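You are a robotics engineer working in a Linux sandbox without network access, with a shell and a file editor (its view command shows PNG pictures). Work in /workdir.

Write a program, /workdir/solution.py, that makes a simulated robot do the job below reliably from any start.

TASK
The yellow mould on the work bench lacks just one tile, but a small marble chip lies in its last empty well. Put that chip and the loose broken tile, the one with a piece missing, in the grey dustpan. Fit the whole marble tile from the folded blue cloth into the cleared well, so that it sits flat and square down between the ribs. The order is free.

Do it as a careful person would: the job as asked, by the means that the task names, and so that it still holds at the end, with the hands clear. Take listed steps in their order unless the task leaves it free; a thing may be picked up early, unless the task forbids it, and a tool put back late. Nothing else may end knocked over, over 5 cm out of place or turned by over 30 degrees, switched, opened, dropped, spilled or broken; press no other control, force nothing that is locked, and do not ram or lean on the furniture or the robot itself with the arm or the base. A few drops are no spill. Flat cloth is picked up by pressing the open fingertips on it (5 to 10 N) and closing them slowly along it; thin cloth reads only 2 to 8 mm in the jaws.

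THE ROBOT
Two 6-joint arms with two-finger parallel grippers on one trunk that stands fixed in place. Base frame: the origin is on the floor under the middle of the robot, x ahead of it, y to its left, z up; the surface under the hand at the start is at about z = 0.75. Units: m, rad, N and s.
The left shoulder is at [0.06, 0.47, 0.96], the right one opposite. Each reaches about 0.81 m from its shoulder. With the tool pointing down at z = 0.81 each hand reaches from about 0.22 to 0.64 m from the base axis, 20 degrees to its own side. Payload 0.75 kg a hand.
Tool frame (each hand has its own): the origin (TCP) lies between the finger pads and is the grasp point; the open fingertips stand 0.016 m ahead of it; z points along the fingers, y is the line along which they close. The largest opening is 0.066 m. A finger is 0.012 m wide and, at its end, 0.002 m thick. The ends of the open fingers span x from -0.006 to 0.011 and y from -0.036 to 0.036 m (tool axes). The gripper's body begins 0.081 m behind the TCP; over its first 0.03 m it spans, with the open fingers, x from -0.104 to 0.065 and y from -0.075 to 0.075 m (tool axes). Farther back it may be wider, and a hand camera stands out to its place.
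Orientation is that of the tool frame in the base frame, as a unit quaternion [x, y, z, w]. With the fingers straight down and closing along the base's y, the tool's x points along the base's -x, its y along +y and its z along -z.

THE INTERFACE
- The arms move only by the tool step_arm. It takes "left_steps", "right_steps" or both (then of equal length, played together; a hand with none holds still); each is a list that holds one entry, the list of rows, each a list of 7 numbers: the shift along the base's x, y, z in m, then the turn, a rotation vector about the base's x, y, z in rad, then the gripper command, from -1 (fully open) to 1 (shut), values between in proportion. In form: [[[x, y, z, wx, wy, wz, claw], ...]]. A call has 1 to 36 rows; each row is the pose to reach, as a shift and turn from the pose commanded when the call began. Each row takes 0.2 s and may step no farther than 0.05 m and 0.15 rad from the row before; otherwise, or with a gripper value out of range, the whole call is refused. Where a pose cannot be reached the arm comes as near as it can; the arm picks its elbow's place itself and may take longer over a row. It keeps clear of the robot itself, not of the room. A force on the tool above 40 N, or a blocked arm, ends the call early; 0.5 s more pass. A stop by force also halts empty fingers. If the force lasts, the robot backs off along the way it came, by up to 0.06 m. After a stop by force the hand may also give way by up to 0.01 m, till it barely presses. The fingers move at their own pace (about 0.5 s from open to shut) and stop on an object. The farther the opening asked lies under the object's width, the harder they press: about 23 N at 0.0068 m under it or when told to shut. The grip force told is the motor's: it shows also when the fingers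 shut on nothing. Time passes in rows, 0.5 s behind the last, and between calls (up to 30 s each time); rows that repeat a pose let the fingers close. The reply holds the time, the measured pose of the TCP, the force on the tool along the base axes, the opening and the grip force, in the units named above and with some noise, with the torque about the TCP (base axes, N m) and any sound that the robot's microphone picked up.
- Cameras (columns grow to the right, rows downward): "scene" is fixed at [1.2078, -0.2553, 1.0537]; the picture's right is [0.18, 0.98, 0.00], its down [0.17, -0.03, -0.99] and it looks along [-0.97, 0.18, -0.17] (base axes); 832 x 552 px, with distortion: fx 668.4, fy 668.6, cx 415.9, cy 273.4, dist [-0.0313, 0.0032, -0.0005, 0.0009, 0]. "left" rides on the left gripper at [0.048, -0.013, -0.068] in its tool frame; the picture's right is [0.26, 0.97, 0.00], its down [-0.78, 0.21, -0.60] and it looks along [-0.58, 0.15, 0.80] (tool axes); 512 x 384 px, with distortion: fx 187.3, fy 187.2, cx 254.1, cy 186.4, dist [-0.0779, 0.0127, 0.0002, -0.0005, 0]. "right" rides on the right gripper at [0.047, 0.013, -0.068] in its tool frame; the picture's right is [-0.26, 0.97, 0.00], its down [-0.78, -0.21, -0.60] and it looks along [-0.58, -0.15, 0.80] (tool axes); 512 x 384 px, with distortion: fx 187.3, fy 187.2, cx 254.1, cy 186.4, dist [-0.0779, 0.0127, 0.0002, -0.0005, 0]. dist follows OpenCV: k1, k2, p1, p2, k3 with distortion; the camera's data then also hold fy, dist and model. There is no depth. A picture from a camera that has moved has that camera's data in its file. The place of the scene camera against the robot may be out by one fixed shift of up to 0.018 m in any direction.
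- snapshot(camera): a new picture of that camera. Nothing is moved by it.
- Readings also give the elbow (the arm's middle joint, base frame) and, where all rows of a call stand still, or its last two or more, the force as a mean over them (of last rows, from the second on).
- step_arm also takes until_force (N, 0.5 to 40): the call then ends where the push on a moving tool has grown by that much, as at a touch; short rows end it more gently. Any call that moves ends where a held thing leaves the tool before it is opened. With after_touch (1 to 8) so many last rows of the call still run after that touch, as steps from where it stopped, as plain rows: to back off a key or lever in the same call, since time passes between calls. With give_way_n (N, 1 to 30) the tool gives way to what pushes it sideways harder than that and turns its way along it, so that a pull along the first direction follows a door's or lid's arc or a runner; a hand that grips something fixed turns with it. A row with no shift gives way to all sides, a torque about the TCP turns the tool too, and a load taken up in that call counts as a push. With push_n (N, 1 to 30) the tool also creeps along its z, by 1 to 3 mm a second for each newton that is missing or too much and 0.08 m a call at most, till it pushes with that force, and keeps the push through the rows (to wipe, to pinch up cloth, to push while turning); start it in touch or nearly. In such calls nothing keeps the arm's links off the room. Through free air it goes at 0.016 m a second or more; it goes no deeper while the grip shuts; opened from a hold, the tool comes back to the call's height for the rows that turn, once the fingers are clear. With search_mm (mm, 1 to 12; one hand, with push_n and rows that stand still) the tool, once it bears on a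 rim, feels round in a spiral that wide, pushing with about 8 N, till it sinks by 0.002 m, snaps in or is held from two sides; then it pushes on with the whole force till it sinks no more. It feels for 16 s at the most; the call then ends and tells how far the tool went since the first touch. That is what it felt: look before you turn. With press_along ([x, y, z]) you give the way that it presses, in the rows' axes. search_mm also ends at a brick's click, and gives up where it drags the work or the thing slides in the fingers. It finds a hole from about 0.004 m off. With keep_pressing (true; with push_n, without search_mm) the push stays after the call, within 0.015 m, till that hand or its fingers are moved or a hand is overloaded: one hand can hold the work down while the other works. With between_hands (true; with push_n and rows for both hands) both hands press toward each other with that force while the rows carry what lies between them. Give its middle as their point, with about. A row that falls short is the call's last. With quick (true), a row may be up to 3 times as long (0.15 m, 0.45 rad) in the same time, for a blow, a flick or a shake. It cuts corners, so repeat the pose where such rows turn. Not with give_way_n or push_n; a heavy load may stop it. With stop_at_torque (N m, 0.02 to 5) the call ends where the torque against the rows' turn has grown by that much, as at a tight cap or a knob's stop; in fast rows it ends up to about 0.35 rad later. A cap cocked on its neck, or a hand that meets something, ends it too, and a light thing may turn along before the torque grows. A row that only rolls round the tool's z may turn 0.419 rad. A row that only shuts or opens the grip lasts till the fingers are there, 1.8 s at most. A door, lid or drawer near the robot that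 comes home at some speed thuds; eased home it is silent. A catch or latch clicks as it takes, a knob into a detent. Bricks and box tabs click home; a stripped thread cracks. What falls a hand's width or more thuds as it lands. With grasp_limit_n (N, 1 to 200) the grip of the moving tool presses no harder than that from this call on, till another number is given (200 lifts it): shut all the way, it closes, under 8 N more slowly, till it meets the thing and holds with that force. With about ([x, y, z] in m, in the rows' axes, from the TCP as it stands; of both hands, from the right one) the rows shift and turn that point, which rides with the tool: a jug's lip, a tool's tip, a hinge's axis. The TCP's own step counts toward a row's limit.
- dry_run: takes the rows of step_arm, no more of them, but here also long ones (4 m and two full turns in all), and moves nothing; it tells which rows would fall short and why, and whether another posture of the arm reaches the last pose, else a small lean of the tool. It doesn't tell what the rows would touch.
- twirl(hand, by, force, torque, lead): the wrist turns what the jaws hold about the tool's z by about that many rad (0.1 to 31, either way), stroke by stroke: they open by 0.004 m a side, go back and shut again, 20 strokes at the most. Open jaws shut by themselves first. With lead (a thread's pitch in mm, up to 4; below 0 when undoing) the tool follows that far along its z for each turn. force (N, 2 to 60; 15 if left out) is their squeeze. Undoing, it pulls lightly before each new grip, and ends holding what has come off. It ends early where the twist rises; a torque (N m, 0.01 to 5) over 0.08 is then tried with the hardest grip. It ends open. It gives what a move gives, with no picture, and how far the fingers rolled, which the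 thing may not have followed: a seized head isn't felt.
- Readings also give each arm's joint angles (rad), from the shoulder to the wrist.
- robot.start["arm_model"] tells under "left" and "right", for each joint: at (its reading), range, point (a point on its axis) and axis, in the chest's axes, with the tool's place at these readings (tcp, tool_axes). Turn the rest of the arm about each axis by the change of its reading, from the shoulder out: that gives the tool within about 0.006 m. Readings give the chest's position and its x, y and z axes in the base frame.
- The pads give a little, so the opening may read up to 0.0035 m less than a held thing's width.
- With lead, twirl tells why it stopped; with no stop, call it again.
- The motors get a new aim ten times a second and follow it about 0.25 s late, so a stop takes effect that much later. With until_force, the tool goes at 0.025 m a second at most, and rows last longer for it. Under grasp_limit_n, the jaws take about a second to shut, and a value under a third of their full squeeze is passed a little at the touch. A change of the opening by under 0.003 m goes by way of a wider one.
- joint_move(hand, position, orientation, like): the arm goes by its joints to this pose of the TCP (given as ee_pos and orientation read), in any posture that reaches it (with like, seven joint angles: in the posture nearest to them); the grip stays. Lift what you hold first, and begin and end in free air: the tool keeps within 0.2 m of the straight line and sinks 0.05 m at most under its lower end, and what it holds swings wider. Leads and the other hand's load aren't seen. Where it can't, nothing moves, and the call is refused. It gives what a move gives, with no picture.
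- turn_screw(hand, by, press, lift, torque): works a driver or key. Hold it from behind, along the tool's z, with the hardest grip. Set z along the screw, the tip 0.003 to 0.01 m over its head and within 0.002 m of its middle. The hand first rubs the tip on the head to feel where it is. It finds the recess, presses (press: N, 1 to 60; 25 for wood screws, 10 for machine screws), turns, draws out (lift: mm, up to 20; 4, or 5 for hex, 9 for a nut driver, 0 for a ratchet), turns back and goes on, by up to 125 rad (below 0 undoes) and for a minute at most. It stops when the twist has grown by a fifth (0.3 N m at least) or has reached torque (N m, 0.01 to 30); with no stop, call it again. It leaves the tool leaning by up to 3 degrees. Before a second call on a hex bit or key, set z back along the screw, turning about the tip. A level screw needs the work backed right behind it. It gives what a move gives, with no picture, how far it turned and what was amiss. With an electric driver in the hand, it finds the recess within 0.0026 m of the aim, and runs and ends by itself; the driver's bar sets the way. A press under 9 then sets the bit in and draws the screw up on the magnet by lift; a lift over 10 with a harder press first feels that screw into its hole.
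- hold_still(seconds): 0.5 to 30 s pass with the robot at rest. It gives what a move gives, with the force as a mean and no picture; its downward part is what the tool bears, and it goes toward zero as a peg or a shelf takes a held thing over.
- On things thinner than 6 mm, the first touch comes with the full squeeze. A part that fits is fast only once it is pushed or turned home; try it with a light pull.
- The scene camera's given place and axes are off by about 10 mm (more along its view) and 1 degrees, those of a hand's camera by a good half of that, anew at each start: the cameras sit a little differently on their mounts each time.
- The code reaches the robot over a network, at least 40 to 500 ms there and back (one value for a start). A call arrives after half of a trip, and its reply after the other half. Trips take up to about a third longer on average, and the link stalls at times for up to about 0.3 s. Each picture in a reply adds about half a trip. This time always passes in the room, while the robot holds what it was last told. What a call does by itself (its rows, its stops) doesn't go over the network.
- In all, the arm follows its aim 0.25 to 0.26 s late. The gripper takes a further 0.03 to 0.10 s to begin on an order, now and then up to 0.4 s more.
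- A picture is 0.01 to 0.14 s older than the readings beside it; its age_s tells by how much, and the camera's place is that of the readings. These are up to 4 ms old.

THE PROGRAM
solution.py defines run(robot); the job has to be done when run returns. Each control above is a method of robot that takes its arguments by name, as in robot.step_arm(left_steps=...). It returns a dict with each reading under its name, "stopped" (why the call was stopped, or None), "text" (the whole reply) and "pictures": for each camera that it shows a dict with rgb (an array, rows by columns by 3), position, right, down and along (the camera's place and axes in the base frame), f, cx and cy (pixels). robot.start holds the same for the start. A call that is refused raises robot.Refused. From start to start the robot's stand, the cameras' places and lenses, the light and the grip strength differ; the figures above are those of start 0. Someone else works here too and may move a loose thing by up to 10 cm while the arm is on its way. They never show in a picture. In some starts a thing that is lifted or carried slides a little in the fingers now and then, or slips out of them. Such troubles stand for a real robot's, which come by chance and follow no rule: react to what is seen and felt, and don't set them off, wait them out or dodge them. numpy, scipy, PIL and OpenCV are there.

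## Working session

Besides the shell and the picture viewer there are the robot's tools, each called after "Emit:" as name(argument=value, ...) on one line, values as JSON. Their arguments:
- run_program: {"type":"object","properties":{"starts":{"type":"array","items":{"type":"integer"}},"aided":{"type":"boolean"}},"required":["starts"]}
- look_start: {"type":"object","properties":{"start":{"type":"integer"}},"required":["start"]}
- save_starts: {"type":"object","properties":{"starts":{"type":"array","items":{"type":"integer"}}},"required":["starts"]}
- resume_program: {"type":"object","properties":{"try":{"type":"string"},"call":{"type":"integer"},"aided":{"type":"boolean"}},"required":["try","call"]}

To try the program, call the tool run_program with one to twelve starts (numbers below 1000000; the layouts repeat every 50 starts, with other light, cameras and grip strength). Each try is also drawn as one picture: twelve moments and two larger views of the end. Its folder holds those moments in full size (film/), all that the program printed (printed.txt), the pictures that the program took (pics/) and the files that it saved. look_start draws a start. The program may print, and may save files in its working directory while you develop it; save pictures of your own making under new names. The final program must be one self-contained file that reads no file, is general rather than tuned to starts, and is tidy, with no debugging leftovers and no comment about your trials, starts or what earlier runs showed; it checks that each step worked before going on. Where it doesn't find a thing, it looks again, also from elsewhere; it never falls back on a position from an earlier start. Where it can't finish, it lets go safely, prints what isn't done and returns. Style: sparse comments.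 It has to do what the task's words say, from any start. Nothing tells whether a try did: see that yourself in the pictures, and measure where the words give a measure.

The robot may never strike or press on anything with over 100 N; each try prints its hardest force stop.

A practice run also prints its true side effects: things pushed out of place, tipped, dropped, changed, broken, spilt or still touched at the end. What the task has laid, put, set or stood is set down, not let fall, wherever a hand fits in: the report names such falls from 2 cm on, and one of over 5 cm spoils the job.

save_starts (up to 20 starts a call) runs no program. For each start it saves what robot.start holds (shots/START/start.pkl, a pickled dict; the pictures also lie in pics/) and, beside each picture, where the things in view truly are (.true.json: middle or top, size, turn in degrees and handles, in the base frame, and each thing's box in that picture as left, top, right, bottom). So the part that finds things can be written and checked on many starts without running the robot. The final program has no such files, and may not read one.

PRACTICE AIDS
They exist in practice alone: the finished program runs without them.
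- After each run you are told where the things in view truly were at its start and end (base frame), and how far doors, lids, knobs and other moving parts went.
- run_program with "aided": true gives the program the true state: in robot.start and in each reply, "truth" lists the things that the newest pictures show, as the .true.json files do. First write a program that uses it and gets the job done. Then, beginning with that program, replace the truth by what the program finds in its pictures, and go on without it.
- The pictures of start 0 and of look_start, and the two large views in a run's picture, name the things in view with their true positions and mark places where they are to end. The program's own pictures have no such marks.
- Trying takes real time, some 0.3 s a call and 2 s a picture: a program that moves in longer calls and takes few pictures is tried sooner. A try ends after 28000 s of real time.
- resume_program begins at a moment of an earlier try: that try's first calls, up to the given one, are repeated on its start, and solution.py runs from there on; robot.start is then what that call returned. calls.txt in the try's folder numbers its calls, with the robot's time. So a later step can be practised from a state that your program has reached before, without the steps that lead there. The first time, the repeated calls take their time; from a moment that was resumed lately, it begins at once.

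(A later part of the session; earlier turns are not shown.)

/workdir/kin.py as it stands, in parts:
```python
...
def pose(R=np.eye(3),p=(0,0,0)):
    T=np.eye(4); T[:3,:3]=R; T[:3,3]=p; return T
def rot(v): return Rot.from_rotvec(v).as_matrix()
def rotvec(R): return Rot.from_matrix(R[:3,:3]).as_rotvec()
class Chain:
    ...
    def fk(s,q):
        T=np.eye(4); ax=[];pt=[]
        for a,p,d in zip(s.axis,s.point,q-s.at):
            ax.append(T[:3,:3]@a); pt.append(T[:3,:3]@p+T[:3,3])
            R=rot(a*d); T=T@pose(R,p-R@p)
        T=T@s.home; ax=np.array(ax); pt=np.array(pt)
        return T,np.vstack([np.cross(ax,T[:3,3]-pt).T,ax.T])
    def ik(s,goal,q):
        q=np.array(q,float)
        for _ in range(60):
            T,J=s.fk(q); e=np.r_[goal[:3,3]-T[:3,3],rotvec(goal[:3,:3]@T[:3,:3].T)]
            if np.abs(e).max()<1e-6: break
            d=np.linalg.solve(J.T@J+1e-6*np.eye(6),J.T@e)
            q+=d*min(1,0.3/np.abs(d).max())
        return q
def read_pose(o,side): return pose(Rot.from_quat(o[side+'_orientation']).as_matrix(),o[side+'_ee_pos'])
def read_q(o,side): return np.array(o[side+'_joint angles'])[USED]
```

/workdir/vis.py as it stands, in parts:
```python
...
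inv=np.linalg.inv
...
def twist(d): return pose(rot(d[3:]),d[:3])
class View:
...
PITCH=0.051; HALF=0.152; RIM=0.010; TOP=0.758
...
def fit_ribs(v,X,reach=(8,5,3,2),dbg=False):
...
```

View /workdir/tmp/z.png

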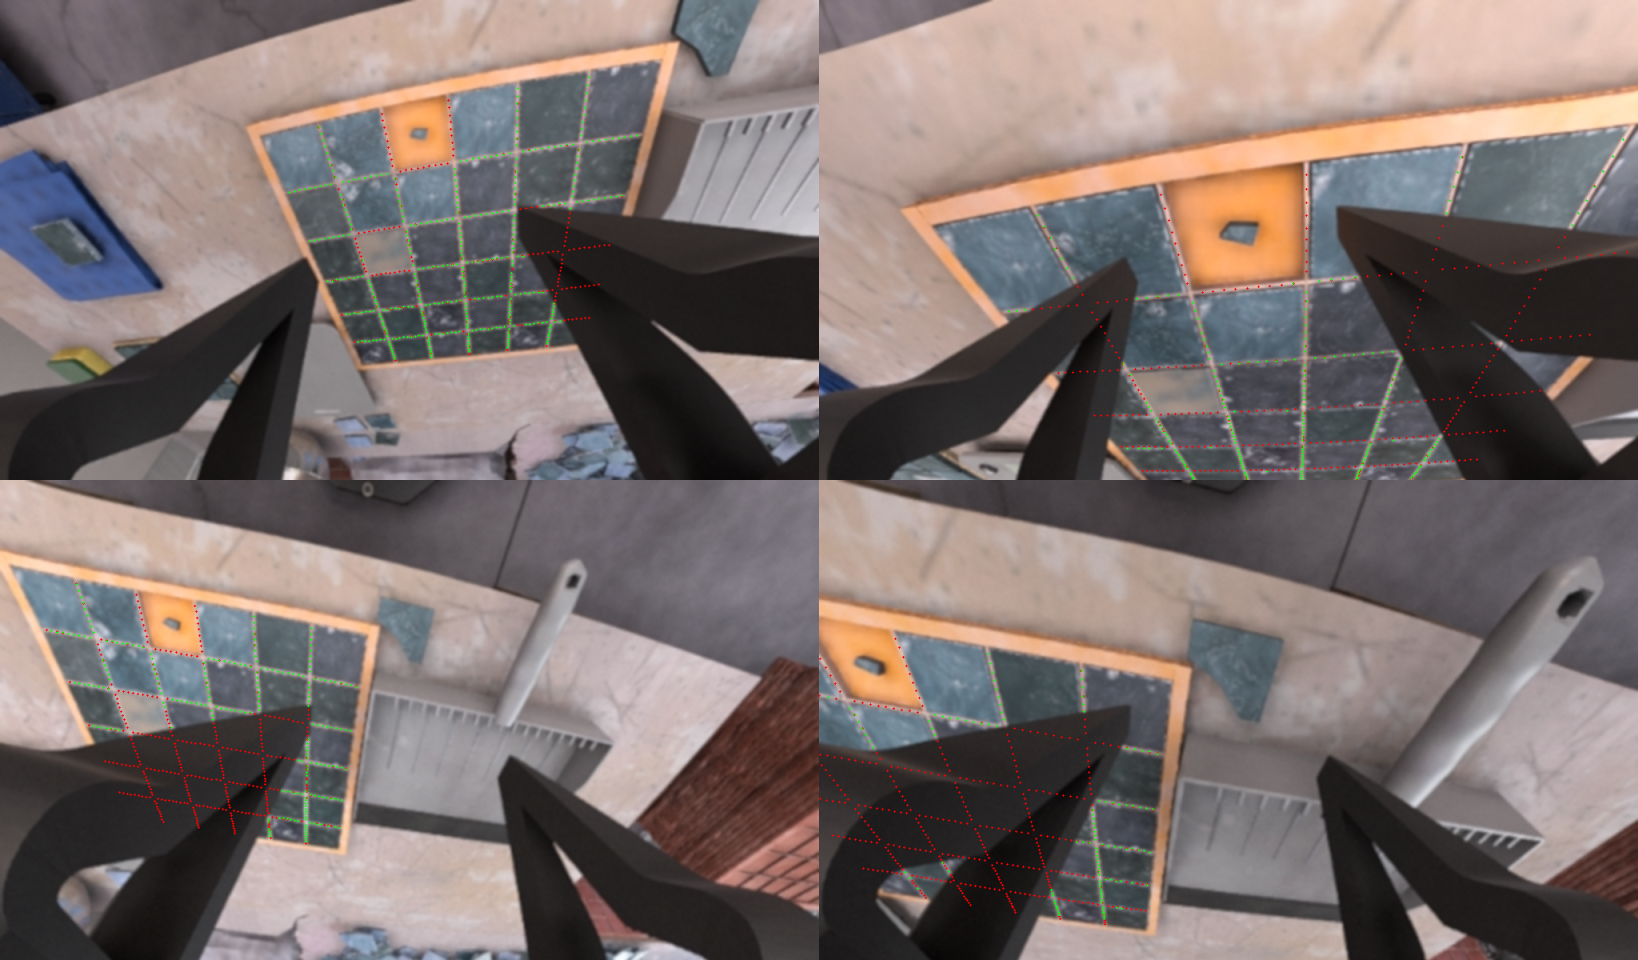

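```bash
cd /workdir; cat > exp_head.py <<'E'
import pickle
LOG=[]
class Arm:
    def __init__(s,robot,side):
        s.r=robot; s.side=side; s.claw=-1; s.ch=Chain(robot.start,side)
        s.o=robot.start; s.qc=s.ch.at.copy(); s.C=s.ch.fk(s.qc)[0]
    def send(s,goal,claw=None,step=0.03,hold=1,tag='',**kw):
        if claw is not None: s.claw=claw
        d=goal[:3,3]-s.C[:3,3]; w=rotvec(goal[:3,:3]@s.C[:3,:3].T)
        n=max(1,int(np.ceil(max(np.linalg.norm(d)/step,np.linalg.norm(w)/0.12))))
        rows=[[*(d*k/n),*(w*k/n),s.claw] for k in range(1,n+1)]
        rows+=[rows[-1]]*hold
        s.o=s.r.step_arm(**{s.side+'_steps':[[[float(x) for x in r] for r in rows]]},**kw)
        s.C=goal; s.qc=s.ch.ik(goal,s.qc)
        if s.o['stopped']: print('STOP',s.o['text'])
        LOG.append(dict(tag=tag,side=s.side,qc=s.qc.copy(),o={k:v for k,v in s.o.items() if k!='truth'}))
    def joints(s,q,**kw): s.send(s.ch.fk(q)[0],**kw)
    def snap(s):
        o=s.r.snapshot(camera=s.side); LOG[-1]['pic']=dict(o['pictures'][s.side]); LOG[-1]['truth']=o.get('truth')
DOWN=np.diag([-1.,1,-1])
def down(yaw=0,lean=0,roll=0): return rot([0,0,np.radians(yaw)])@rot([0,-np.radians(lean),0])@rot([np.radians(roll),0,0])@DOWN
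def truth(o):
    T={}
    for t in o['truth']:
        p=np.array(t.get('centre',t.get('top')))
        if t['name']=='marble tile' and p[2]<0.765: continue
        T[t['name']]=p
    return T
def save(robot,T): pickle.dump(dict(start={k:v for k,v in robot.start.items()},T=T,log=LOG),open('log.pkl','wb'))
E
cat > exp2.py <<'E'
def run(robot):
    T=truth(robot.start)
    L=Arm(robot,'left'); R=Arm(robot,'right')
    w=T['first row third well']
    L.send(pose(down(),[0.3,0.35,1.0]))
    R.send(pose(down(),w+[0,0,0.2]),tag='pose'); R.snap()
    R.send(pose(down(),w+[0,0,0.08]),tag='pose'); R.snap()
    q0=R.qc.copy(); amp=np.array([.012,.04,.05,.03,.035,.02])
    seq=list(np.arange(0,1.01,.1))+list(np.arange(.9,-1.01,-.1))+list(np.arange(-.9,1.01,.1))+list(np.arange(1.02,1.25,.02))
    for k,a in enumerate(seq):
        R.joints(q0+amp*a*np.array([1,-1,-1,1,1,1]),hold=0,tag='stair')
        if k%3==0 or a>1: R.snap()
    for dp,y,l,r in (([0,0,.06],30,0,0),([0,0,.06],60,0,0),([0,-.1,.06],90,0,0),([0,-.25,.08],60,0,0),([0,-.15,.08],0,0,0),([0,0,.06],-30,0,0),([0,0,.06],0,15,0),([0,0,.06],0,-10,0),([0,0,.06],0,0,15),([0,0,.06],0,0,-15),([0,0,.05],0,0,0)):
        R.send(pose(down(y,l,r),w+dp),tag='pose'); R.snap()
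    t=T['marble tile']
    R.send(pose(down(),t+[0,0,.12]),tag='tile'); R.snap()
    R.send(pose(down(),t+[0,0,.05]),tag='tile'); R.snap()
    R.send(pose(down(45),t+[0,0,.06]),tag='tile'); R.snap()
    R.send(pose(down(90),t+[0,0,.06]),tag='tile'); R.snap()
    R.send(pose(down(90),t+[0,0,.04]),tag='tile'); R.snap()
    R.send(pose(down(0),t+[0.0,0.14,.06]),tag='fing'); R.snap()
    for c in (-.45,0.3): R.send(R.C,claw=c,hold=3,tag='fing'); R.snap()
    R.send(pose(down(0),t+[0,0,.2]),claw=-1)
    b=T['broken tile']
    for dp,y,l in (([0,0,.2],0,0),([0,0,.1],0,0),([0,0,.1],-45,0),([0,0,.1],-90,0)):
        L.send(pose(down(y,l),b+dp),tag='pose'); L.snap()
    az=np.degrees(np.arctan2(w[1]-.47,w[0]-.06))
    for h in (.12,.06):
        L.send(pose(down(az,30),w+[0,0,h]),tag='pose'); L.snap()
    for c in (-.45,0.3): L.send(L.C,claw=c,hold=3,tag='fing'); L.snap()
    save(robot,T)
E
cat kin.py exp_head.py exp2.py > solution.py
```

```text
(no output)
```

Emit:
run_program(starts=[0,1,2,3], aided=true)

```text
start 0: the program ran to its end; ended at 138 s after 152 calls; force stops 0; side effects: none; picture: runs/004_start0/film.png
truly, at the start (base frame, m): broken tile middle [0.395, 0.125, 0.753], turned -90.0 degrees; dustpan top [0.52, 0.23, 0.755], turned 0.0 degrees; marble chip middle [0.427, -0.082, 0.755], turned -90.0 degrees; marble tile middle [0.45, -0.46, 0.773], turned -90.0 degrees; first row third well top [0.427, -0.082, 0.753], turned 90.0 degrees; marble tile middle [0.427, -0.184, 0.756], turned -90.0 degrees; marble tile middle [0.478, -0.184, 0.756], turned -90.0 degrees; marble tile middle [0.427, -0.133, 0.756], turned -90.0 degrees; marble tile middle [0.478, -0.133, 0.756], turned 180.0 degrees; marble tile middle [0.53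, -0.184, 0.756], turned 180.0 degrees; marble tile middle [0.529, -0.133, 0.756], turned -90.0 degrees; marble tile middle [0.478, -0.082, 0.756], turned -90.0 degrees; marble tile middle [0.58, -0.184, 0.756], turned 180.0 degrees; marble tile middle [0.427, -0.031, 0.756], turned -90.0 degrees; marble tile middle [0.529, -0.082, 0.756], turned -90.0 degrees; marble tile middle [0.581, -0.133, 0.756], turned 90.0 degrees
truly, at the end (base frame, m): broken tile middle [0.395, 0.125, 0.753], turned -90.0 degrees; dustpan top [0.52, 0.23, 0.755], turned 0.0 degrees; marble chip middle [0.427, -0.082, 0.755], turned -90.0 degrees; marble tile middle [0.45, -0.46, 0.773], turned -90.0 degrees; first row third well top [0.427, -0.082, 0.753], turned 90.0 degrees; marble tile middle [0.427, -0.031, 0.756], turned -90.0 degrees; marble tile middle [0.427, -0.133, 0.756], turned -90.0 degrees; marble tile middle [0.478, -0.082, 0.756], turned -90.0 degrees; marble tile middle [0.478, -0.031, 0.756], turned 180.0 degrees; marble tile middle [0.478, -0.133, 0.756], turned 180.0 degrees; marble tile middle [0.427, 0.02, 0.756], turned 90.0 degrees; marble tile middle [0.427, -0.184, 0.756], turned -90.0 degrees; marble tile middle [0.529, -0.082, 0.756], turned -90.0 degrees; marble tile middle [0.479, 0.02, 0.756], turned 90.0 degrees; marble tile middle [0.478, -0.184, 0.756], turned -90.0 degrees; marble tile middle [0.53, -0.031, 0.756], turned 0.0 degrees
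truly, parts that move: kitchen scale tare button slides from 0 (shut) to 2 (open) mm: -0 at the start, -0 to -0 on the way, -0 at the end

start 1: the program ran to its end; ended at 149 s after 152 calls; force stops 0; side effects: none; picture: runs/004_start1/film.png
truly, at the start (base frame, m): broken tile middle [0.295, 0.225, 0.753], turned -90.0 degrees; dustpan top [0.42, 0.33, 0.755], turned 0.0 degrees; marble chip middle [0.328, 0.018, 0.755], turned -90.0 degrees; marble tile middle [0.35, -0.36, 0.773], turned -90.0 degrees; first row third well top [0.328, 0.018, 0.753], turned 90.0 degrees; dustpan middle [0.382, 0.33, 0.782], turned 0.0 degrees; marble tile middle [0.378, 0.171, 0.756], turned 90.0 degrees; marble tile middle [0.43, 0.171, 0.756], turned 0.0 degrees; marble tile middle [0.327, 0.171, 0.756], turned 180.0 degrees; marble tile middle [0.327, -0.084, 0.756], turned -90.0 degrees; marble tile middle [0.48, 0.171, 0.756], turned 180.0 degrees; marble tile middle [0.378, -0.084, 0.756], turned -90.0 degrees; marble tile middle [0.327, -0.033, 0.756], turned -90.0 degrees; marble tile middle [0.379, -0.033, 0.756], turned 180.0 degrees; marble tile middle [0.43, -0.084, 0.756], turned 180.0 degrees; marble tile middle [0.379, 0.12, 0.756], turned 90.0 degrees
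truly, at the end (base frame, m): broken tile middle [0.295, 0.225, 0.753], turned -90.0 degrees; dustpan top [0.42, 0.33, 0.755], turned 0.0 degrees; marble chip middle [0.328, 0.018, 0.755], turned -90.0 degrees; marble tile middle [0.35, -0.36, 0.773], turned -90.0 degrees; first row third well top [0.328, 0.018, 0.753], turned 90.0 degrees; marble tile middle [0.328, 0.069, 0.756], turned -90.0 degrees; marble tile middle [0.379, 0.018, 0.756], turned -90.0 degrees; marble tile middle [0.327, -0.033, 0.756], turned -90.0 degrees; marble tile middle [0.379, 0.069, 0.756], turned 180.0 degrees; marble tile middle [0.379, -0.033, 0.756], turned 180.0 degrees; marble tile middle [0.327, 0.12, 0.756], turned 90.0 degrees; marble tile middle [0.429, 0.018, 0.756], turned -90.0 degrees; marble tile middle [0.379, 0.12, 0.756], turned 90.0 degrees; marble tile middle [0.327, -0.084, 0.756], turned -90.0 degrees; marble tile middle [0.43, 0.069, 0.756], turned 0.0 degrees; marble tile middle [0.429, -0.033, 0.756], turned -90.0 degrees
truly, parts that move: kitchen scale tare button slides from 0 (shut) to 2 (open) mm: -0 at the start, -0 to -0 on the way, -0 at the end

start 2: the program ran to its end; ended at 139 s after 152 calls; force stops 0; side effects: none; picture: runs/004_start2/film.png
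truly, at the start (base frame, m): broken tile middle [0.295, 0.175, 0.753], turned -90.0 degrees; dustpan top [0.42, 0.28, 0.755], turned 0.0 degrees; marble chip middle [0.327, -0.032, 0.755], turned -90.0 degrees; marble tile middle [0.35, -0.41, 0.773], turned -90.0 degrees; first row third well top [0.327, -0.032, 0.753], turned 90.0 degrees; marble tile middle [0.327, 0.121, 0.756], turned 180.0 degrees; marble tile middle [0.378, 0.121, 0.756], turned 90.0 degrees; marble tile middle [0.327, 0.07, 0.756], turned 90.0 degrees; marble tile middle [0.379, 0.07, 0.756], turned 90.0 degrees; marble tile middle [0.43, 0.121, 0.756], turned 0.0 degrees; marble tile middle [0.328, 0.019, 0.756], turned -90.0 degrees; marble tile middle [0.43, 0.07, 0.756], turned 180.0 degrees; marble tile middle [0.378, 0.019, 0.756], turned 180.0 degrees; marble tile middle [0.48, 0.121, 0.756], turned 180.0 degrees; dustpan middle [0.382, 0.28, 0.782], turned 0.0 degrees; marble tile middle [0.43, 0.019, 0.756], turned 0.0 degrees
truly, at the end (base frame, m): broken tile middle [0.295, 0.175, 0.753], turned -90.0 degrees; dustpan top [0.42, 0.28, 0.755], turned 0.0 degrees; marble chip middle [0.327, -0.032, 0.755], turned -90.0 degrees; marble tile middle [0.35, -0.41, 0.773], turned -90.0 degrees; first row third well top [0.327, -0.032, 0.753], turned 90.0 degrees; marble tile middle [0.328, 0.019, 0.756], turned -90.0 degrees; marble tile middle [0.327, -0.083, 0.756], turned -90.0 degrees; marble tile middle [0.378, -0.032, 0.756], turned -90.0 degrees; marble tile middle [0.378, 0.019, 0.756], turned 180.0 degrees; marble tile middle [0.379, -0.083, 0.756], turned 180.0 degrees; marble tile middle [0.327, 0.07, 0.756], turned 90.0 degrees; marble tile middle [0.327, -0.134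, 0.756], turned -90.0 degrees; marble tile middle [0.429, -0.032, 0.756], turned -90.0 degrees; marble tile middle [0.379, 0.07, 0.756], turned 90.0 degrees; marble tile middle [0.43, 0.019, 0.756], turned 0.0 degrees; marble tile middle [0.378, -0.134, 0.756], turned -90.0 degrees
truly, parts that move: kitchen scale tare button slides from 0 (shut) to 2 (open) mm: -0 at the start, -0 to -0 on the way, -0 at the end

start 3: the program ran to its end; ended at 129 s after 152 calls; force stops 0; side effects: none; picture: runs/004_start3/film.png
truly, at the start (base frame, m): broken tile middle [0.395, 0.175, 0.753], turned -90.0 degrees; dustpan top [0.52, 0.28, 0.755], turned 0.0 degrees; marble chip middle [0.427, -0.032, 0.755], turned -90.0 degrees; marble tile middle [0.45, -0.41, 0.773], turned -90.0 degrees; first row third well top [0.427, -0.032, 0.753], turned 90.0 degrees; marble tile middle [0.427, 0.121, 0.756], turned 180.0 degrees; marble tile middle [0.427, 0.07, 0.756], turned 90.0 degrees; marble tile middle [0.427, -0.134, 0.756], turned -90.0 degrees; marble tile middle [0.428, 0.019, 0.756], turned -90.0 degrees; marble tile middle [0.478, -0.134, 0.756], turned -90.0 degrees; marble tile middle [0.427, -0.083, 0.756], turned -90.0 degrees; marble tile middle [0.478, 0.121, 0.756], turned 90.0 degrees; marble tile middle [0.479, 0.07, 0.756], turned 90.0 degrees; marble tile middle [0.479, -0.083, 0.756], turned 180.0 degrees; marble tile middle [0.478, 0.019, 0.756], turned 180.0 degrees; marble tile middle [0.53, -0.134, 0.756], turned 180.0 degrees
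truly, at the end (base frame, m): broken tile middle [0.395, 0.175, 0.753], turned -90.0 degrees; dustpan top [0.52, 0.28, 0.755], turned 0.0 degrees; marble chip middle [0.427, -0.032, 0.755], turned -90.0 degrees; marble tile middle [0.45, -0.41, 0.773], turned -90.0 degrees; first row third well top [0.427, -0.032, 0.753], turned 90.0 degrees; marble tile middle [0.427, -0.083, 0.756], turned -90.0 degrees; marble tile middle [0.428, 0.019, 0.756], turned -90.0 degrees; marble tile middle [0.478, -0.032, 0.756], turned -90.0 degrees; marble tile middle [0.479, -0.083, 0.756], turned 180.0 degrees; marble tile middle [0.478, 0.019, 0.756], turned 180.0 degrees; marble tile middle [0.427, -0.134, 0.756], turned -90.0 degrees; marble tile middle [0.427, 0.07, 0.756], turned 90.0 degrees; marble tile middle [0.529, -0.032, 0.756], turned -90.0 degrees; marble tile middle [0.478, -0.134, 0.756], turned -90.0 degrees; marble tile middle [0.529, -0.083, 0.756], turned -90.0 degrees; marble tile middle [0.479, 0.07, 0.756], turned 90.0 degrees
truly, parts that move: kitchen scale tare button slides from 0 (shut) to 2 (open) mm: -0 at the start, -0 to -0 on the way, -0 at the end
```

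```bash
ls /workdir/runs
```

```text
002_start1
003_start0
004_start0
004_start1
004_start2
004_start3
```

```bash
cd /workdir; cat >> vis.py <<'E'
E
cat > t2.py <<'E'
import pickle,sys
from vis import *
np.set_printoptions(precision=1,suppress=True,linewidth=220,sign=' ',floatmode='fixed')
s=sys.argv[1]
D=pickle.load(open(f'runs/004_start{s}/log.pkl','rb'))
st=D['start']; ch=Chain(st,'right')
E=[e for e in D['log'] if e['side']=='right']
Ms=[inv(read_pose(e['o'],'right'))@View(e['pic']).told for e in E if 'pic' in e]
mount=pose(Rot.from_matrix([m[:3,:3] for m in Ms]).mean().as_matrix(),np.mean([m[:3,3] for m in Ms],0))
print(mount.round(5).tolist())
q0=None
for e in E:
    if e['tag']!='stair': continue
    q=read_q(e['o'],'right')
    if q0 is None: q0=e['qc']
    x=''
    if 'pic' in e:
        qp=ch.ik(View(e['pic']).told@inv(mount),q); x=(qp-q0)*1000
    T,J=ch.fk(q); tau=J.T@np.r_[e['o']['right_force'],e['o']['right_torque']]
    print((e['qc']-q0)*1000,(q-e['qc'])*1000,x,tau if len(sys.argv)>2 else '')
E
python3 t2.py 0 | cut -c1-170
```

```text
[[-0.25709, -0.77587, -0.57614, 0.04743], [0.96639, -0.20669, -0.15289, 0.01242], [-0.00046, -0.59608, 0.80293, -0.06853], [0.0, 0.0, 0.0, 1.0]]
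[ 0.0  0.0  0.0  0.0  0.0  0.0] [ -1.0 -21.3  20.1  -3.7 -10.0   1.0] [ -1.1 -22.0  20.3  -3.2 -10.2   0.3] 
[ 1.2 -4.0 -5.0  3.0  3.5  2.0] [ -1.2 -17.3  25.1  -6.7  -9.5   1.0]  
[  2.4  -8.0 -10.0   6.0   7.0   4.0] [ -0.4 -13.3  30.1  -8.7 -15.0  -1.0]  
[  3.6 -12.0 -15.0   9.0  10.5   6.0] [ -1.6  -8.3  28.1  -6.7 -11.5  -1.0] [  2.2 -20.6  13.6   2.5  -0.6   3.3] 
[  4.8 -16.0 -20.0  12.0  14.0   8.0] [  1.2  -4.3  33.1  -7.7 -17.0   4.0]  
[  6.0 -20.0 -25.0  15.0  17.5  10.0] [  0.0  -0.3  35.1  -8.7 -16.5   4.0]  
[  7.2 -24.0 -30.0  18.0  21.0  12.0] [ -0.2   2.7  29.1  -9.7 -13.0   2.0] [  7.1 -20.8  -1.6  10.1   8.1  13.3] 
[  8.4 -28.0 -35.0  21.0  24.5  14.0] [-1.4  6.7 24.1 -7.7 -6.5  0.0]  
[  9.6 -32.0 -40.0  24.0  28.0  16.0] [ -2.6  10.7  29.1  -3.7 -10.0  -2.0]  
[ 10.8 -36.0 -45.0  27.0  31.5  18.0] [ -1.8  14.7  32.1  -6.7 -16.5  -4.0] [  9.1 -21.5 -13.0  20.7  15.2  13.5] 
[ 12.0 -40.0 -50.0  30.0  35.0  20.0] [  1.0  18.7  27.1  -9.7 -12.0   6.0]  
[ 10.8 -36.0 -45.0  27.0  31.5  18.0] [  2.2  14.7  20.1  -6.7 -11.5   8.0]  
[  9.6 -32.0 -40.0  24.0  28.0  16.0] [  3.4   8.7  25.1  -3.7 -10.0   3.0] [ 12.1 -22.8 -15.5  19.8  17.6  18.4] 
[  8.4 -28.0 -35.0  21.0  24.5  14.0] [  4.6   4.7  24.1  -0.7 -16.5   5.0]  
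[  7.2 -24.0 -30.0  18.0  21.0  12.0] [  1.8   0.7  20.1   2.3 -13.0   3.0]  
[  6.0 -20.0 -25.0  15.0  17.5  10.0] [  3.0  -3.3  21.1   1.3 -13.5   5.0] [  8.8 -23.6  -3.5  16.7   3.9  15.5] 
[  4.8 -16.0 -20.0  12.0  14.0   8.0] [  2.2  -7.3  26.1   1.3 -19.0   6.0]  
[  3.6 -12.0 -15.0   9.0  10.5   6.0] [  3.4 -11.3  25.1  -0.7 -11.5   4.0]  
[  2.4  -8.0 -10.0   6.0   7.0   4.0] [  3.6 -15.3  20.1  -1.7 -12.0   6.0] [  6.2 -23.1   9.8   5.2  -4.7  10.0] 
[ 1.2 -4.0 -5.0  3.0  3.5  2.0] [  2.8 -19.3  23.1   1.3 -16.5   6.0]  
[-0.0 -0.0  0.0 -0.0 -0.0  0.0] [  4.0 -20.3  20.1  -0.7 -13.0   3.0]  
[-1.2  4.0  5.0 -3.0 -3.5 -2.0] [  3.2 -22.3  20.1  -2.7 -13.5   3.0] [  2.3 -18.1  24.8  -6.4 -16.0   0.6] 
[-2.4  8.0 10.0 -6.0 -7.0 -4.0] [  2.4 -22.3  19.1   0.3 -11.0   4.0]  
[ -3.6  12.0  15.0  -9.0 -10.5  -6.0] [  3.6 -23.3  24.1  -1.7 -14.5   6.0]  
[ -4.8  16.0  20.0 -12.0 -14.0  -8.0] [  3.8 -20.3  21.1   1.3 -15.0   6.0] [ -2.2  -5.3  42.1 -11.7 -28.2  -2.4] 
[ -6.0  20.0  25.0 -15.0 -17.5 -10.0] [  5.0 -24.3  25.1  -1.7 -16.5   4.0]  
[ -7.2  24.0  30.0 -18.0 -21.0 -12.0] [  2.2 -24.3  23.1   1.3 -15.0   5.0]  
[ -8.4  28.0  35.0 -21.0 -24.5 -14.0] [  3.4 -25.3  29.1  -0.7 -20.5   7.0] [ -5.9   6.8  64.5 -22.3 -40.1  -8.6] 
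[ -9.6  32.0  40.0 -24.0 -28.0 -16.0] [  1.6 -24.3  26.1   0.3 -17.0   7.0]  
[-10.8  36.0  45.0 -27.0 -31.5 -18.0] [  2.8 -24.3  29.1  -1.7 -18.5   5.0]  
[-12.0  40.0  50.0 -30.0 -35.0 -20.0] [  4.0 -23.3  28.1  -3.7 -18.0   7.0] [ -8.7  19.0  78.4 -34.0 -49.9 -13.7] 
[-10.8  36.0  45.0 -27.0 -31.5 -18.0] [  2.8 -15.3  33.1  -6.7 -18.5   5.0]  
[ -9.6  32.0  40.0 -24.0 -28.0 -16.0] [  1.6 -11.3  38.1  -2.7 -18.0   3.0]  
[ -8.4  28.0  35.0 -21.0 -24.5 -14.0] [  0.4  -7.3  43.1  -5.7 -21.5   1.0] [ -8.4  19.9  75.3 -26.9 -44.4 -13.9] 
[ -7.2  24.0  30.0 -18.0 -21.0 -12.0] [ -0.8  -3.3  34.1  -5.7 -18.0  -1.0]  
[ -6.0  20.0  25.0 -15.0 -17.5 -10.0] [ -1.0   0.7  30.1  -8.7 -13.5  -3.0]  
[ -4.8  16.0  20.0 -12.0 -14.0  -8.0] [ -0.2   4.7  32.1  -5.7 -15.0   2.0] [ -5.4  20.0  50.4 -17.8 -28.0  -5.5] 
[ -3.6  12.0  15.0  -9.0 -10.5  -6.0] [ -1.4   6.7  31.1  -0.7 -13.5   0.0]  
[-2.4  8.0 10.0 -6.0 -7.0 -4.0] [ -2.6  10.7  35.1  -3.7 -17.0  -2.0]  
[-1.2  4.0  5.0 -3.0 -3.5 -2.0] [  0.2  14.7  31.1  -4.7 -13.5  -2.0] [ -2.2  18.3  35.4  -8.0 -17.0  -3.7] 
[-0.0 -0.0  0.0 -0.0 -0.0  0.0] [ -1.0  18.7  29.1  -3.7 -15.0  -4.0]  
[ 1.2 -4.0 -5.0  3.0  3.5  2.0] [ -2.2  22.7  30.1  -5.7 -13.5  -6.0]  
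[  2.4  -8.0 -10.0   6.0   7.0   4.0] [ -0.4  22.7  30.1  -8.7 -15.0   4.0] [ 1.7 14.6 20.3  1.1 -7.2  8.8] 
[  3.6 -12.0 -15.0   9.0  10.5   6.0] [ -1.6  25.7  28.1  -6.7 -15.5   2.0]  
[  4.8 -16.0 -20.0  12.0  14.0   8.0] [ -0.8  25.7  31.1  -9.7 -15.0   2.0]  
[  6.0 -20.0 -25.0  15.0  17.5  10.0] [ -2.0  20.7  29.1  -6.7 -16.5   0.0] [ 4.7 -0.1  4.8  8.9 -0.9 11.0] 
[  7.2 -24.0 -30.0  18.0  21.0  12.0] [ -0.2  23.7  33.1  -9.7 -17.0   0.0]  
[  8.4 -28.0 -35.0  21.0  24.5  14.0] [ -1.4  23.7  34.1  -2.7 -15.5   1.0]  
[  9.6 -32.0 -40.0  24.0  28.0  16.0] [ -0.6  24.7  32.1  -7.7 -13.0   1.0] [ 9.4 -7.4 -9.3 17.1 15.4 17.3] 
[ 10.8 -36.0 -45.0  27.0  31.5  18.0] [  0.2  21.7  34.1  -8.7 -16.5  -1.0]  
[ 12.0 -40.0 -50.0  30.0  35.0  20.0] [  1.0  25.7  32.1 -11.7 -15.0  -1.0]  
[ 12.2 -40.8 -51.0  30.6  35.7  20.4] [  0.8  22.5  31.1  -3.3 -12.7   0.6] [ 12.8 -18.5 -20.0  25.8  23.0  20.5] 
[ 12.5 -41.6 -52.0  31.2  36.4  20.8] [  0.5  23.3  30.1  -5.9 -13.4   0.2] [ 13.0 -18.7 -21.6  25.7  22.5  20.6] 
[ 12.7 -42.4 -53.0  31.8  37.1  21.2] [  0.3  22.1  30.1  -6.5 -14.1  -0.2] [ 13.1 -19.3 -24.5  25.9  23.5  20.4] 
[ 13.0 -43.2 -54.0  32.4  37.8  21.6] [  1.1  22.9  25.1  -7.1 -10.8  -0.6] [ 13.3 -20.1 -29.1  25.5  26.7  20.7] 
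[ 13.2 -44.0 -55.0  33.0  38.5  22.0] [  0.8  23.7  25.1  -5.7 -11.5  -1.0] [ 13.6 -19.9 -31.9  29.0  26.3  20.7] 
[ 13.4 -44.8 -56.0  33.6  39.2  22.4] [  0.6  23.5  26.1  -4.3 -14.2  -1.4] [ 13.5 -20.5 -32.5  29.3  26.5  20.6] 
[ 13.7 -45.6 -57.0  34.2  39.9  22.8] [  0.3  24.3  25.1  -4.9 -14.9  -1.8] [ 13.1 -22.0 -31.5  29.8  25.4  20.1] 
[ 13.9 -46.4 -58.0  34.8  40.6  23.2] [  0.1  25.1  26.1  -5.5 -11.6  -2.2] [ 13.4 -22.5 -32.7  29.6  28.5  20.5] 
[ 14.2 -47.2 -59.0  35.4  41.3  23.6] [ -0.1  23.9  25.1  -6.1 -12.3  -2.6] [ 13.5 -23.1 -33.9  29.8  30.0  20.4] 
[ 14.4 -48.0 -60.0  36.0  42.0  24.0] [  1.6  24.7  26.1  -6.7 -17.0   7.0] [ 15.3 -23.2 -34.9  29.1  25.3  30.5] 
[ 14.6 -48.8 -61.0  36.6  42.7  24.4] [  1.4  23.5  27.1  -7.3 -17.7   6.6] [ 15.6 -23.7 -35.4  29.0  25.2  30.8] 
[ 14.9 -49.6 -62.0  37.2  43.4  24.8] [  1.1  24.3  26.1  -7.9 -18.4   6.2] [ 15.2 -24.7 -36.3  29.1  26.3  30.2] 
```

```bash
cd /workdir; cat > t3.py <<'E'
import pickle,sys
from vis import *
np.set_printoptions(precision=1,suppress=True,linewidth=220,sign=' ',floatmode='fixed')
def load(s):
    D=pickle.load(open(f'runs/004_start{s}/log.pkl','rb'))
    w=D['T']['first row third well']; w=np.array([round((w[0]-.0275)/.05)*.05+.0275,w[1],TOP])
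    M=pose(p=w+[2.5*PITCH,.5*PITCH,0]); corr={}; out=[]
    for e in D['log']:
        if 'pic' not in e: continue
        v=View(e['pic']); side=e['side']; best=None
        inits=[v.told@corr[side]] if side in corr else []
        rng=np.random.default_rng(0)
        for k in range(25):
            T0=inits[0] if (k==0 and inits) else pose(rot(rng.normal(0,.04,3))@(v.told@corr.get(side,np.eye(4)))[:3,:3],v.told[:3,3])
            X,P,Dd,tg,r,ok,H=fit_ribs(v,inv(T0)@M,(12,12,10,8,5,3,2,2),True)
            g=(ok&(abs(r)<.6)).sum(); T=M@inv(X)
            if np.linalg.norm(T[:3,3]-v.told[:3,3])>.022: g=0
            if best is None or g>best[0]: best=(g,ok.sum(),T)
            if g>.85*ok.sum() and g>80: break
        g,n,T=best
        e['n']=(g,n)
        if g>40 and g>.7*n: corr[side]=inv(v.told)@T; e['true']=T
        e['told']=v.told
    D['M']=M
    return D
if __name__=='__main__':
  for s in sys.argv[1:]:
    D=load(s); pickle.dump(D,open(f'tmp/fit{s}.pkl','wb'))
    k=0
    for e in D['log']:
        if 'pic' not in e: continue
        k+=1
        if e['tag']=='stair' and k%4: continue
        if 'true' not in e: print(e['side'],e['tag'],e['n']); continue
        T,t=e['true'],e['told']; tip=inv(t)@read_pose(e['o'],e['side'])
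        print(e['side'],e['tag'],*e['n'],'cam',(T[:3,3]-t[:3,3])*1000,'rot',np.degrees(rotvec(T[:3,:3]@t[:3,:3].T)),'tcp',((T@tip)[:3,3]-(t@tip)[:3,3])*1000,'q',np.degrees(read_q(e['o'],e['side'])).round().astype(int))
E
python3 t3.py 0 1; python3 t3.py 2 3 >/dev/null
```

```text
right pose 420 420 cam [-1.0 -0.4 -4.3] rot [-2.4 -3.3  4.6] tcp [ 3.8  0.8 -0.9] q [ 46  38  53   0  89  47]
right pose 288 299 cam [-1.2 -0.6 -4.5] rot [-2.4 -3.2  5.6] tcp [ 3.6  1.7 -1.2] q [ 47  43  67   0  70  47]
right stair 299 310 cam [-1.4 -0.6 -4.3] rot [-2.3 -3.2  5.6] tcp [ 3.4  1.6 -1.1] q [ 47  43  66   0  70  47]
right stair 307 316 cam [-1.6 -0.5 -4.7] rot [-2.3 -3.3  5.5] tcp [ 3.2  1.6 -1.4] q [ 47  43  65   1  71  47]
right stair 246 259 cam [-0.8 -0.1 -3.0] rot [-2.1 -3.2  5.9] tcp [ 4.0  2.7  0.3] q [46 44 69 -1 68 46]
right stair 242 252 cam [-1.3 -0.8 -4.3] rot [-2.3 -3.0  5.9] tcp [ 3.6  1.5 -1.2] q [ 47  45  68   0  69  46]
right stair 314 322 cam [-1.6 -0.4 -4.8] rot [-2.3 -3.3  5.5] tcp [ 3.3  1.6 -1.6] q [ 47  43  64   2  72  48]
right stair 329 335 cam [-1.6 -0.8 -4.8] rot [-2.3 -3.3  5.5] tcp [ 3.3  1.1 -1.5] q [ 47  43  64   2  72  48]
right stair 340 345 cam [-1.5 -0.6 -4.8] rot [-2.3 -3.4  5.5] tcp [ 3.4  1.5 -1.5] q [ 47  43  64   2  72  48]
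right pose 271 289 cam [ 1.5  0.9 -3.2] rot [-2.0 -3.2  5.8] tcp [ 3.7  3.5 -1.0] q [ 47  45  68   1  67  17]
right pose 278 292 cam [ 3.5  4.1 -2.1] rot [-1.7 -3.1  5.8] tcp [ 3.4  5.5 -1.4] q [ 46  45  68   1  67 -14]
right pose 131 137 cam [ 5.7  6.8 -0.5] rot [-1.3 -2.0  6.4] tcp [ 3.0  6.0 -1.3] q [ 38  36  89   1  58 -53]
right pose 71 73 cam [ 10.3   1.5   3.5] rot [-1.3 -0.1  6.9] tcp [ 6.0  3.4  2.7] q [ 20  21 109   1  52 -41]
right pose 107 110 cam [ 1.2 -2.0 -3.8] rot [-2.4 -2.3  6.5] tcp [ 5.2  0.9 -1.4] q [ 33  26  99   0  55  32]
right pose 206 214 cam [-5.1 -0.4 -4.4] rot [-2.6 -2.9  5.8] tcp [ 1.8  0.5 -0.9] q [47 45 68 -1 67 77]
right pose 208 219 cam [-1.2  0.4 -2.5] rot [-2.8 -3.1  6.2] tcp [ 2.9  4.8  1.5] q [ 51  41  81 -15  51  59]
right pose 252 280 cam [-2.0 -0.8 -5.7] rot [-2.0 -3.1  5.6] tcp [ 3.2  0.3 -3.3] q [ 44  50  58   7  78  43]
right pose 224 236 cam [-2.9 -0.7 -6.5] rot [-2.3 -3.7  6.0] tcp [ 1.0  1.6 -3.6] q [ 43  41  81  14  51  35]
right pose 234 248 cam [-1.2 -0.3 -2.2] rot [-2.2 -2.4  5.5] tcp [ 4.1  2.1  1.0] q [ 50  54  51 -10  86  52]
right pose 218 235 cam [-1.6 -0.9 -4.3] rot [-2.2 -3.0  6.0] tcp [ 3.3  1.6 -1.2] q [47 48 68 -1 66 47]
right tile (np.int64(15), np.int64(15))
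right tile (np.int64(8), np.int64(8))
right tile (np.int64(38), np.int64(40))
right tile 72 72 cam [  6.4  10.1  15.3] rot [ 4.5 -1.0  7.0] tcp [  1.2  16.2  19.5] q [  1  20 109   1  53 -89]
right tile 73 73 cam [ 7.7 -9.3  6.0] rot [ 1.4 -1.0  6.9] tcp [ 2.8 -6.5  7.4] q [  1  22 109   1  50 -89]
right fing (np.int64(38), np.int64(40))
right fing 42 42 cam [-0.8 -2.0  0.1] rot [-3.5 -2.1  6.3] tcp [ 3.0 -0.7  2.6] q [  21   23  103    0   54   21]
right fing 50 50 cam [ 0.1 -2.6 -2.9] rot [-2.8 -2.2  6.4] tcp [ 3.9 -0.3 -0.5] q [  21   23  103    0   53   21]
left pose 229 229 cam [-3.2 -0.6  3.0] rot [ 0.6 -0.9 -2.6] tcp [-1.6 -2.1  3.9] q [ 46  25  75   0  80  45]
left pose 120 121 cam [-3.3 -0.2  1.9] rot [ 0.4 -0.8 -3.0] tcp [-1.7 -2.4  2.7] q [ 46  31  84   0  64  45]
left pose 272 275 cam [-0.6  2.0  1.5] rot [ 0.2 -0.7 -2.9] tcp [-1.2  0.0  1.9] q [ 45  31  84   1  65   0]
left pose 175 182 cam [ 2.8  2.0  1.6] rot [ 0.2 -0.3 -3.0] tcp [ 0.8  1.6  1.5] q [ 45  32  83   1  66 -45]
left pose 278 289 cam [-2.0  2.3 -0.6] rot [ 0.6 -1.7 -2.5] tcp [-3.5  0.5  0.3] q [56 50 53  2 49 -2]
left pose 173 179 cam [-2.4  1.9 -0.2] rot [ 0.6 -1.7 -2.7] tcp [-4.1 -0.1  0.7] q [56 54 55  2 41 -2]
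left fing 161 168 cam [-2.2  2.4 -0.6] rot [ 0.5 -1.8 -2.7] tcp [-3.8  0.3  0.5] q [56 54 55  2 41 -2]
left fing 176 182 cam [-2.3  1.9 -0.3] rot [ 0.7 -1.8 -2.7] tcp [-4.0 -0.1  0.6] q [56 54 56  2 41 -2]
right pose 418 418 cam [-1.9  2.9  1.0] rot [ 3.6  1.9 -1.7] tcp [-4.5  6.0 -1.2] q [ 61  46  39   0  95  61]
right pose 291 302 cam [-1.2  4.3  0.8] rot [ 3.5  1.9 -2.7] tcp [-3.9  6.4 -1.3] q [ 61  48  57   0  74  61]
right stair 298 309 cam [-1.1  4.2  0.8] rot [ 3.5  1.9 -2.7] tcp [-3.9  6.3 -1.3] q [ 61  48  57   0  75  61]
right stair 327 331 cam [-1.1  4.0  1.1] rot [ 3.5  1.9 -2.7] tcp [-3.9  6.2 -1.0] q [ 62  48  56   1  75  62]
right stair 238 269 cam [-1.6  4.0  0.2] rot [ 3.5  1.7 -2.8] tcp [-4.3  5.9 -2.0] q [61 50 59 -1 73 61]
right stair 243 274 cam [-1.7  4.2  0.1] rot [ 3.5  1.7 -2.8] tcp [-4.5  6.2 -2.1] q [61 50 58 -1 74 61]
right stair 322 327 cam [-1.0  3.6  1.4] rot [ 3.5  2.0 -2.6] tcp [-3.9  5.9 -0.8] q [ 62  48  55   1  76  62]
right stair 342 346 cam [-1.1  3.9  1.6] rot [ 3.5  2.0 -2.6] tcp [-4.0  6.2 -0.5] q [ 62  48  54   2  77  63]
right stair 349 352 cam [-1.1  4.1  1.7] rot [ 3.5  2.0 -2.6] tcp [-3.9  6.4 -0.4] q [ 62  48  54   2  76  63]
right pose 270 297 cam [-3.0  4.6 -0.5] rot [ 3.3  1.9 -2.8] tcp [-4.7  6.3 -1.2] q [ 61  50  58   1  72  31]
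right pose 277 301 cam [-4.5  3.5 -2.0] rot [ 3.0  2.0 -2.9] tcp [-5.0  5.5 -1.2] q [ 61  50  58   1  72   1]
right pose 153 168 cam [-5.4  2.0 -3.6] rot [ 2.9  1.3 -3.5] tcp [-4.2  4.9 -1.4] q [ 55  36  87   2  59 -36]
right pose 77 79 cam [-4.4  7.7 -3.5] rot [ 2.7  0.5 -4.1] tcp [-2.5  8.6 -2.1] q [ 41  16 116   2  50 -21]
right pose 147 150 cam [-0.5  4.5 -0.9] rot [ 3.6  1.0 -3.5] tcp [-2.4  6.0 -2.5] q [  51   24  100    0   55   51]
right pose 232 246 cam [ 0.0  3.3  1.7] rot [ 3.6  1.6 -2.8] tcp [-3.6  6.0 -1.4] q [61 50 58 -1 72 92]
right pose 200 222 cam [-2.2  4.0 -0.3] rot [ 3.5  2.0 -2.6] tcp [-4.7  4.6 -3.3] q [ 66  47  68 -16  61  73]
right pose 259 291 cam [-1.1  3.8  0.8] rot [ 3.4  1.6 -3.0] tcp [-3.8  6.5 -0.8] q [ 58  54  50   8  81  57]
right pose 237 281 cam [ 0.8  4.8  2.0] rot [ 3.3  1.4 -3.6] tcp [-0.6  6.0  1.1] q [ 58  43  76  10  50  53]
right pose 228 253 cam [-2.4  2.2 -1.7] rot [ 3.5  1.9 -2.0] tcp [-5.5  4.4 -4.9] q [ 63  67  26  -7 100  63]
right pose 210 239 cam [-1.1  4.3  0.2] rot [ 3.4  1.6 -3.0] tcp [-3.7  6.1 -1.9] q [ 61  53  58   0  71  61]
right tile (np.int64(36), np.int64(36))
right tile (np.int64(1), np.int64(1))
right tile (np.int64(23), np.int64(27))
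right tile (np.int64(22), np.int64(22))
right tile (np.int64(23), np.int64(25))
right fing 75 75 cam [-1.8  4.8 -1.5] rot [ 3.4 -0.1 -3.8] tcp [-2.4  5.7 -2.1] q [  41   17  112    0   50   40]
right fing 86 86 cam [-1.8  4.8 -1.6] rot [ 3.4 -0.1 -3.9] tcp [-2.5  5.7 -2.2] q [  41   17  112    0   50   40]
right fing 101 102 cam [-1.4  4.5 -1.9] rot [ 3.5  0.0 -3.8] tcp [-2.2  5.6 -2.6] q [  41   17  112    0   50   40]
left pose 192 192 cam [16.2  3.2 -5.8] rot [ 2.0  1.2 -1.4] tcp [15.2  4.4 -6.4] q [ 46  -1 111   0  70  46]
left pose 125 127 cam [16.2  3.9 -6.4] rot [ 1.9  1.3 -1.7] tcp [15.0  4.7 -7.1] q [  47    9  120    0   50   47]
left pose 336 343 cam [13.9 -4.1 -7.1] rot [ 1.5  1.2 -1.6] tcp [11.8 -3.5 -8.7] q [  46    9  120    1   50    1]
left pose 211 215 cam [ 6.5 -8.2 -7.1] rot [ 1.3  1.5 -1.5] tcp [ 3.4 -6.9 -8.5] q [ 46   9 120   1  51 -45]
left pose 265 274 cam [13.2 -7.5 -2.9] rot [ 2.0  0.4 -1.5] tcp [11.4 -7.5 -5.4] q [ 59  23 101   1  27  -1]
left pose 192 200 cam [12.6 -7.9 -3.1] rot [ 2.0  0.4 -1.5] tcp [10.8 -7.9 -5.5] q [ 59  30 102   2  17  -2]
left fing 168 175 cam [12.6 -7.8 -2.9] rot [ 2.0  0.4 -1.5] tcp [10.8 -7.9 -5.4] q [ 59  30 102   2  17  -2]
left fing 151 159 cam [12.2 -7.6 -3.3] rot [ 1.9  0.3 -1.5] tcp [10.4 -7.7 -5.5] q [ 59  30 103   2  17  -2]
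```

```bash
cd /workdir; cat > t4.py <<'E'
import pickle,sys
from vis import *
from scipy.optimize import least_squares
np.set_printoptions(precision=1,suppress=True,linewidth=220,sign=' ',floatmode='fixed')
for s in '0123':
  D=pickle.load(open(f'tmp/fit{s}.pkl','rb'))
  for side in ('right','left'):
    ch=Chain(D['start'],side)
    E=[e for e in D['log'] if e['side']==side and 'pic' in e]
    Ms=[inv(read_pose(e['o'],side))@e['told'] for e in E]
    mount=pose(Rot.from_matrix([m[:3,:3] for m in Ms]).mean().as_matrix(),np.mean([m[:3,3] for m in Ms],0))
    E=[e for k,e in enumerate(E) if 'true' in e and e['n'][0]>100 and (e['tag']!='stair' or k%5==0)]
    Q=[ch.ik(e['told']@inv(mount),read_q(e['o'],side)) for e in E]
    for model in 'AB':
      def res(x):
        r=[]
        for e,q in zip(E,Q):
            T,J=ch.fk(q)
            dq=np.r_[x[:5],0]
            if model=='B': dq=dq+np.r_[0,x[11:15],0]*J[2]
            C=ch.fk(q+dq)[0]@twist(x[5:11])@mount
            r.append(np.r_[(C[:3,3]-e['true'][:3,3])*1000,np.degrees(rotvec(C[:3,:3]@e['true'][:3,:3].T))*3])
        return np.r_[np.ravel(r),x*3]
      x=least_squares(res,np.zeros(15)).x; r=res(x)[:-15].reshape(-1,6)
      print(s,side,model,len(E),'rms mm',r[:,:3].std().round(2),'deg',(r[:,3:].std()/3).round(2),'max',abs(r).max().round(1),'dq deg',np.degrees(x[:5]),'mount',x[5:8]*1000,np.degrees(x[8:11]),x[11:]*1000)
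E
python3 t4.py
```

```text
0 right A 18 rms mm 0.17 deg 0.06 max 0.5 dq deg [ 1.5  0.5 -0.5 -3.5 -0.1] mount [-3.1 -2.0  0.2] [ 0.2 -0.6 -3.0] [ 0.0  0.0  0.0  0.0]
0 right B 18 rms mm 0.16 deg 0.05 max 0.5 dq deg [ 1.5  0.6 -0.6 -3.5 -0.1] mount [-3.2 -2.0  0.1] [ 0.2 -0.6 -3.0] [  4.7  -1.3 -13.5   5.5]
0 left A 8 rms mm 0.39 deg 0.07 max 1.1 dq deg [ 0.3  0.4 -0.7 -0.8  0.3] mount [ 3.0 -0.9 -2.2] [ 0.1 -0.4  2.3] [ 0.0  0.0  0.0  0.0]
0 left B 8 rms mm 0.35 deg 0.07 max 0.8 dq deg [ 0.4  0.2  0.3 -0.8  0.2] mount [ 3.1 -0.6 -3.7] [ 0.1 -0.3  2.2] [-12.0  59.8   7.9 -21.7]
1 right A 19 rms mm 0.56 deg 0.1 max 1.5 dq deg [-0.4 -1.0  1.2  3.1 -2.0] mount [ 0.3  0.2  5.0] [-0.5  0.1  1.4] [ 0.0  0.0  0.0  0.0]
1 right B 19 rms mm 0.5 deg 0.09 max 1.4 dq deg [-0.4 -1.7  1.4  3.1 -1.9] mount [ 0.2  0.3  6.4] [-0.5  0.1  1.4] [-18.8  10.1 -86.9  52.8]
1 left A 8 rms mm 0.66 deg 0.19 max 1.3 dq deg [-0.6  1.1 -1.3 -0.5  2.4] mount [-12.4  -0.1   6.1] [ 0.3 -0.2  1.8] [ 0.0  0.0  0.0  0.0]
1 left B 8 rms mm 0.48 deg 0.17 max 1.1 dq deg [-0.6  2.1 -1.5 -0.5  2.6] mount [-11.6   0.1   5.5] [ 0.3 -0.4  1.8] [ 32.3   5.8  25.1 -34.0]
2 right A 18 rms mm 0.29 deg 0.05 max 1.0 dq deg [ 0.0 -0.1  0.1  0.2 -0.2] mount [-0.4 -0.6  1.8] [ 0.0 -0.7 -0.1] [ 0.0  0.0  0.0  0.0]
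2 right B 18 rms mm 0.26 deg 0.06 max 0.8 dq deg [ 0.0  0.3  0.1  0.2 -0.3] mount [-0.4 -0.7  1.4] [ 0.0 -0.7 -0.1] [15.1  0.2 -7.3 -6.6]
2 left A 8 rms mm 0.56 deg 0.09 max 1.3 dq deg [-0.1 -0.0  0.2  0.4 -0.5] mount [-1.0  2.0 -0.1] [ 0.6 -0.7  0.2] [ 0.0  0.0  0.0  0.0]
2 left B 8 rms mm 0.55 deg 0.09 max 1.2 dq deg [-0.1  0.0  0.6  0.4 -0.6] mount [-1.0  2.2 -1.0] [ 0.6 -0.7  0.2] [-3.7 22.1  4.5  4.6]
3 right A 18 rms mm 0.24 deg 0.05 max 0.8 dq deg [-0.2  0.1  0.1  0.3 -0.3] mount [ 5.0  1.1  1.8] [ 0.4 -0.3  0.8] [ 0.0  0.0  0.0  0.0]
3 right B 18 rms mm 0.22 deg 0.05 max 0.7 dq deg [-0.2  0.7 -0.3  0.3 -0.3] mount [ 5.1  1.1  1.4] [ 0.4 -0.3  0.8] [ 16.5 -23.6  12.0   4.7]
3 left A 8 rms mm 0.28 deg 0.08 max 0.7 dq deg [ 1.1  0.1 -0.2 -2.2 -0.3] mount [ 8.7  2.7 -1.7] [ 0.1  0.0  2.3] [ 0.0  0.0  0.0  0.0]
3 left B 8 rms mm 0.25 deg 0.07 max 0.5 dq deg [ 1.1 -0.1  0.5 -2.2 -0.5] mount [ 8.6  2.9 -2.7] [ 0.1  0.0  2.3] [-11.6  35.3 -49.8  -4.3]
```

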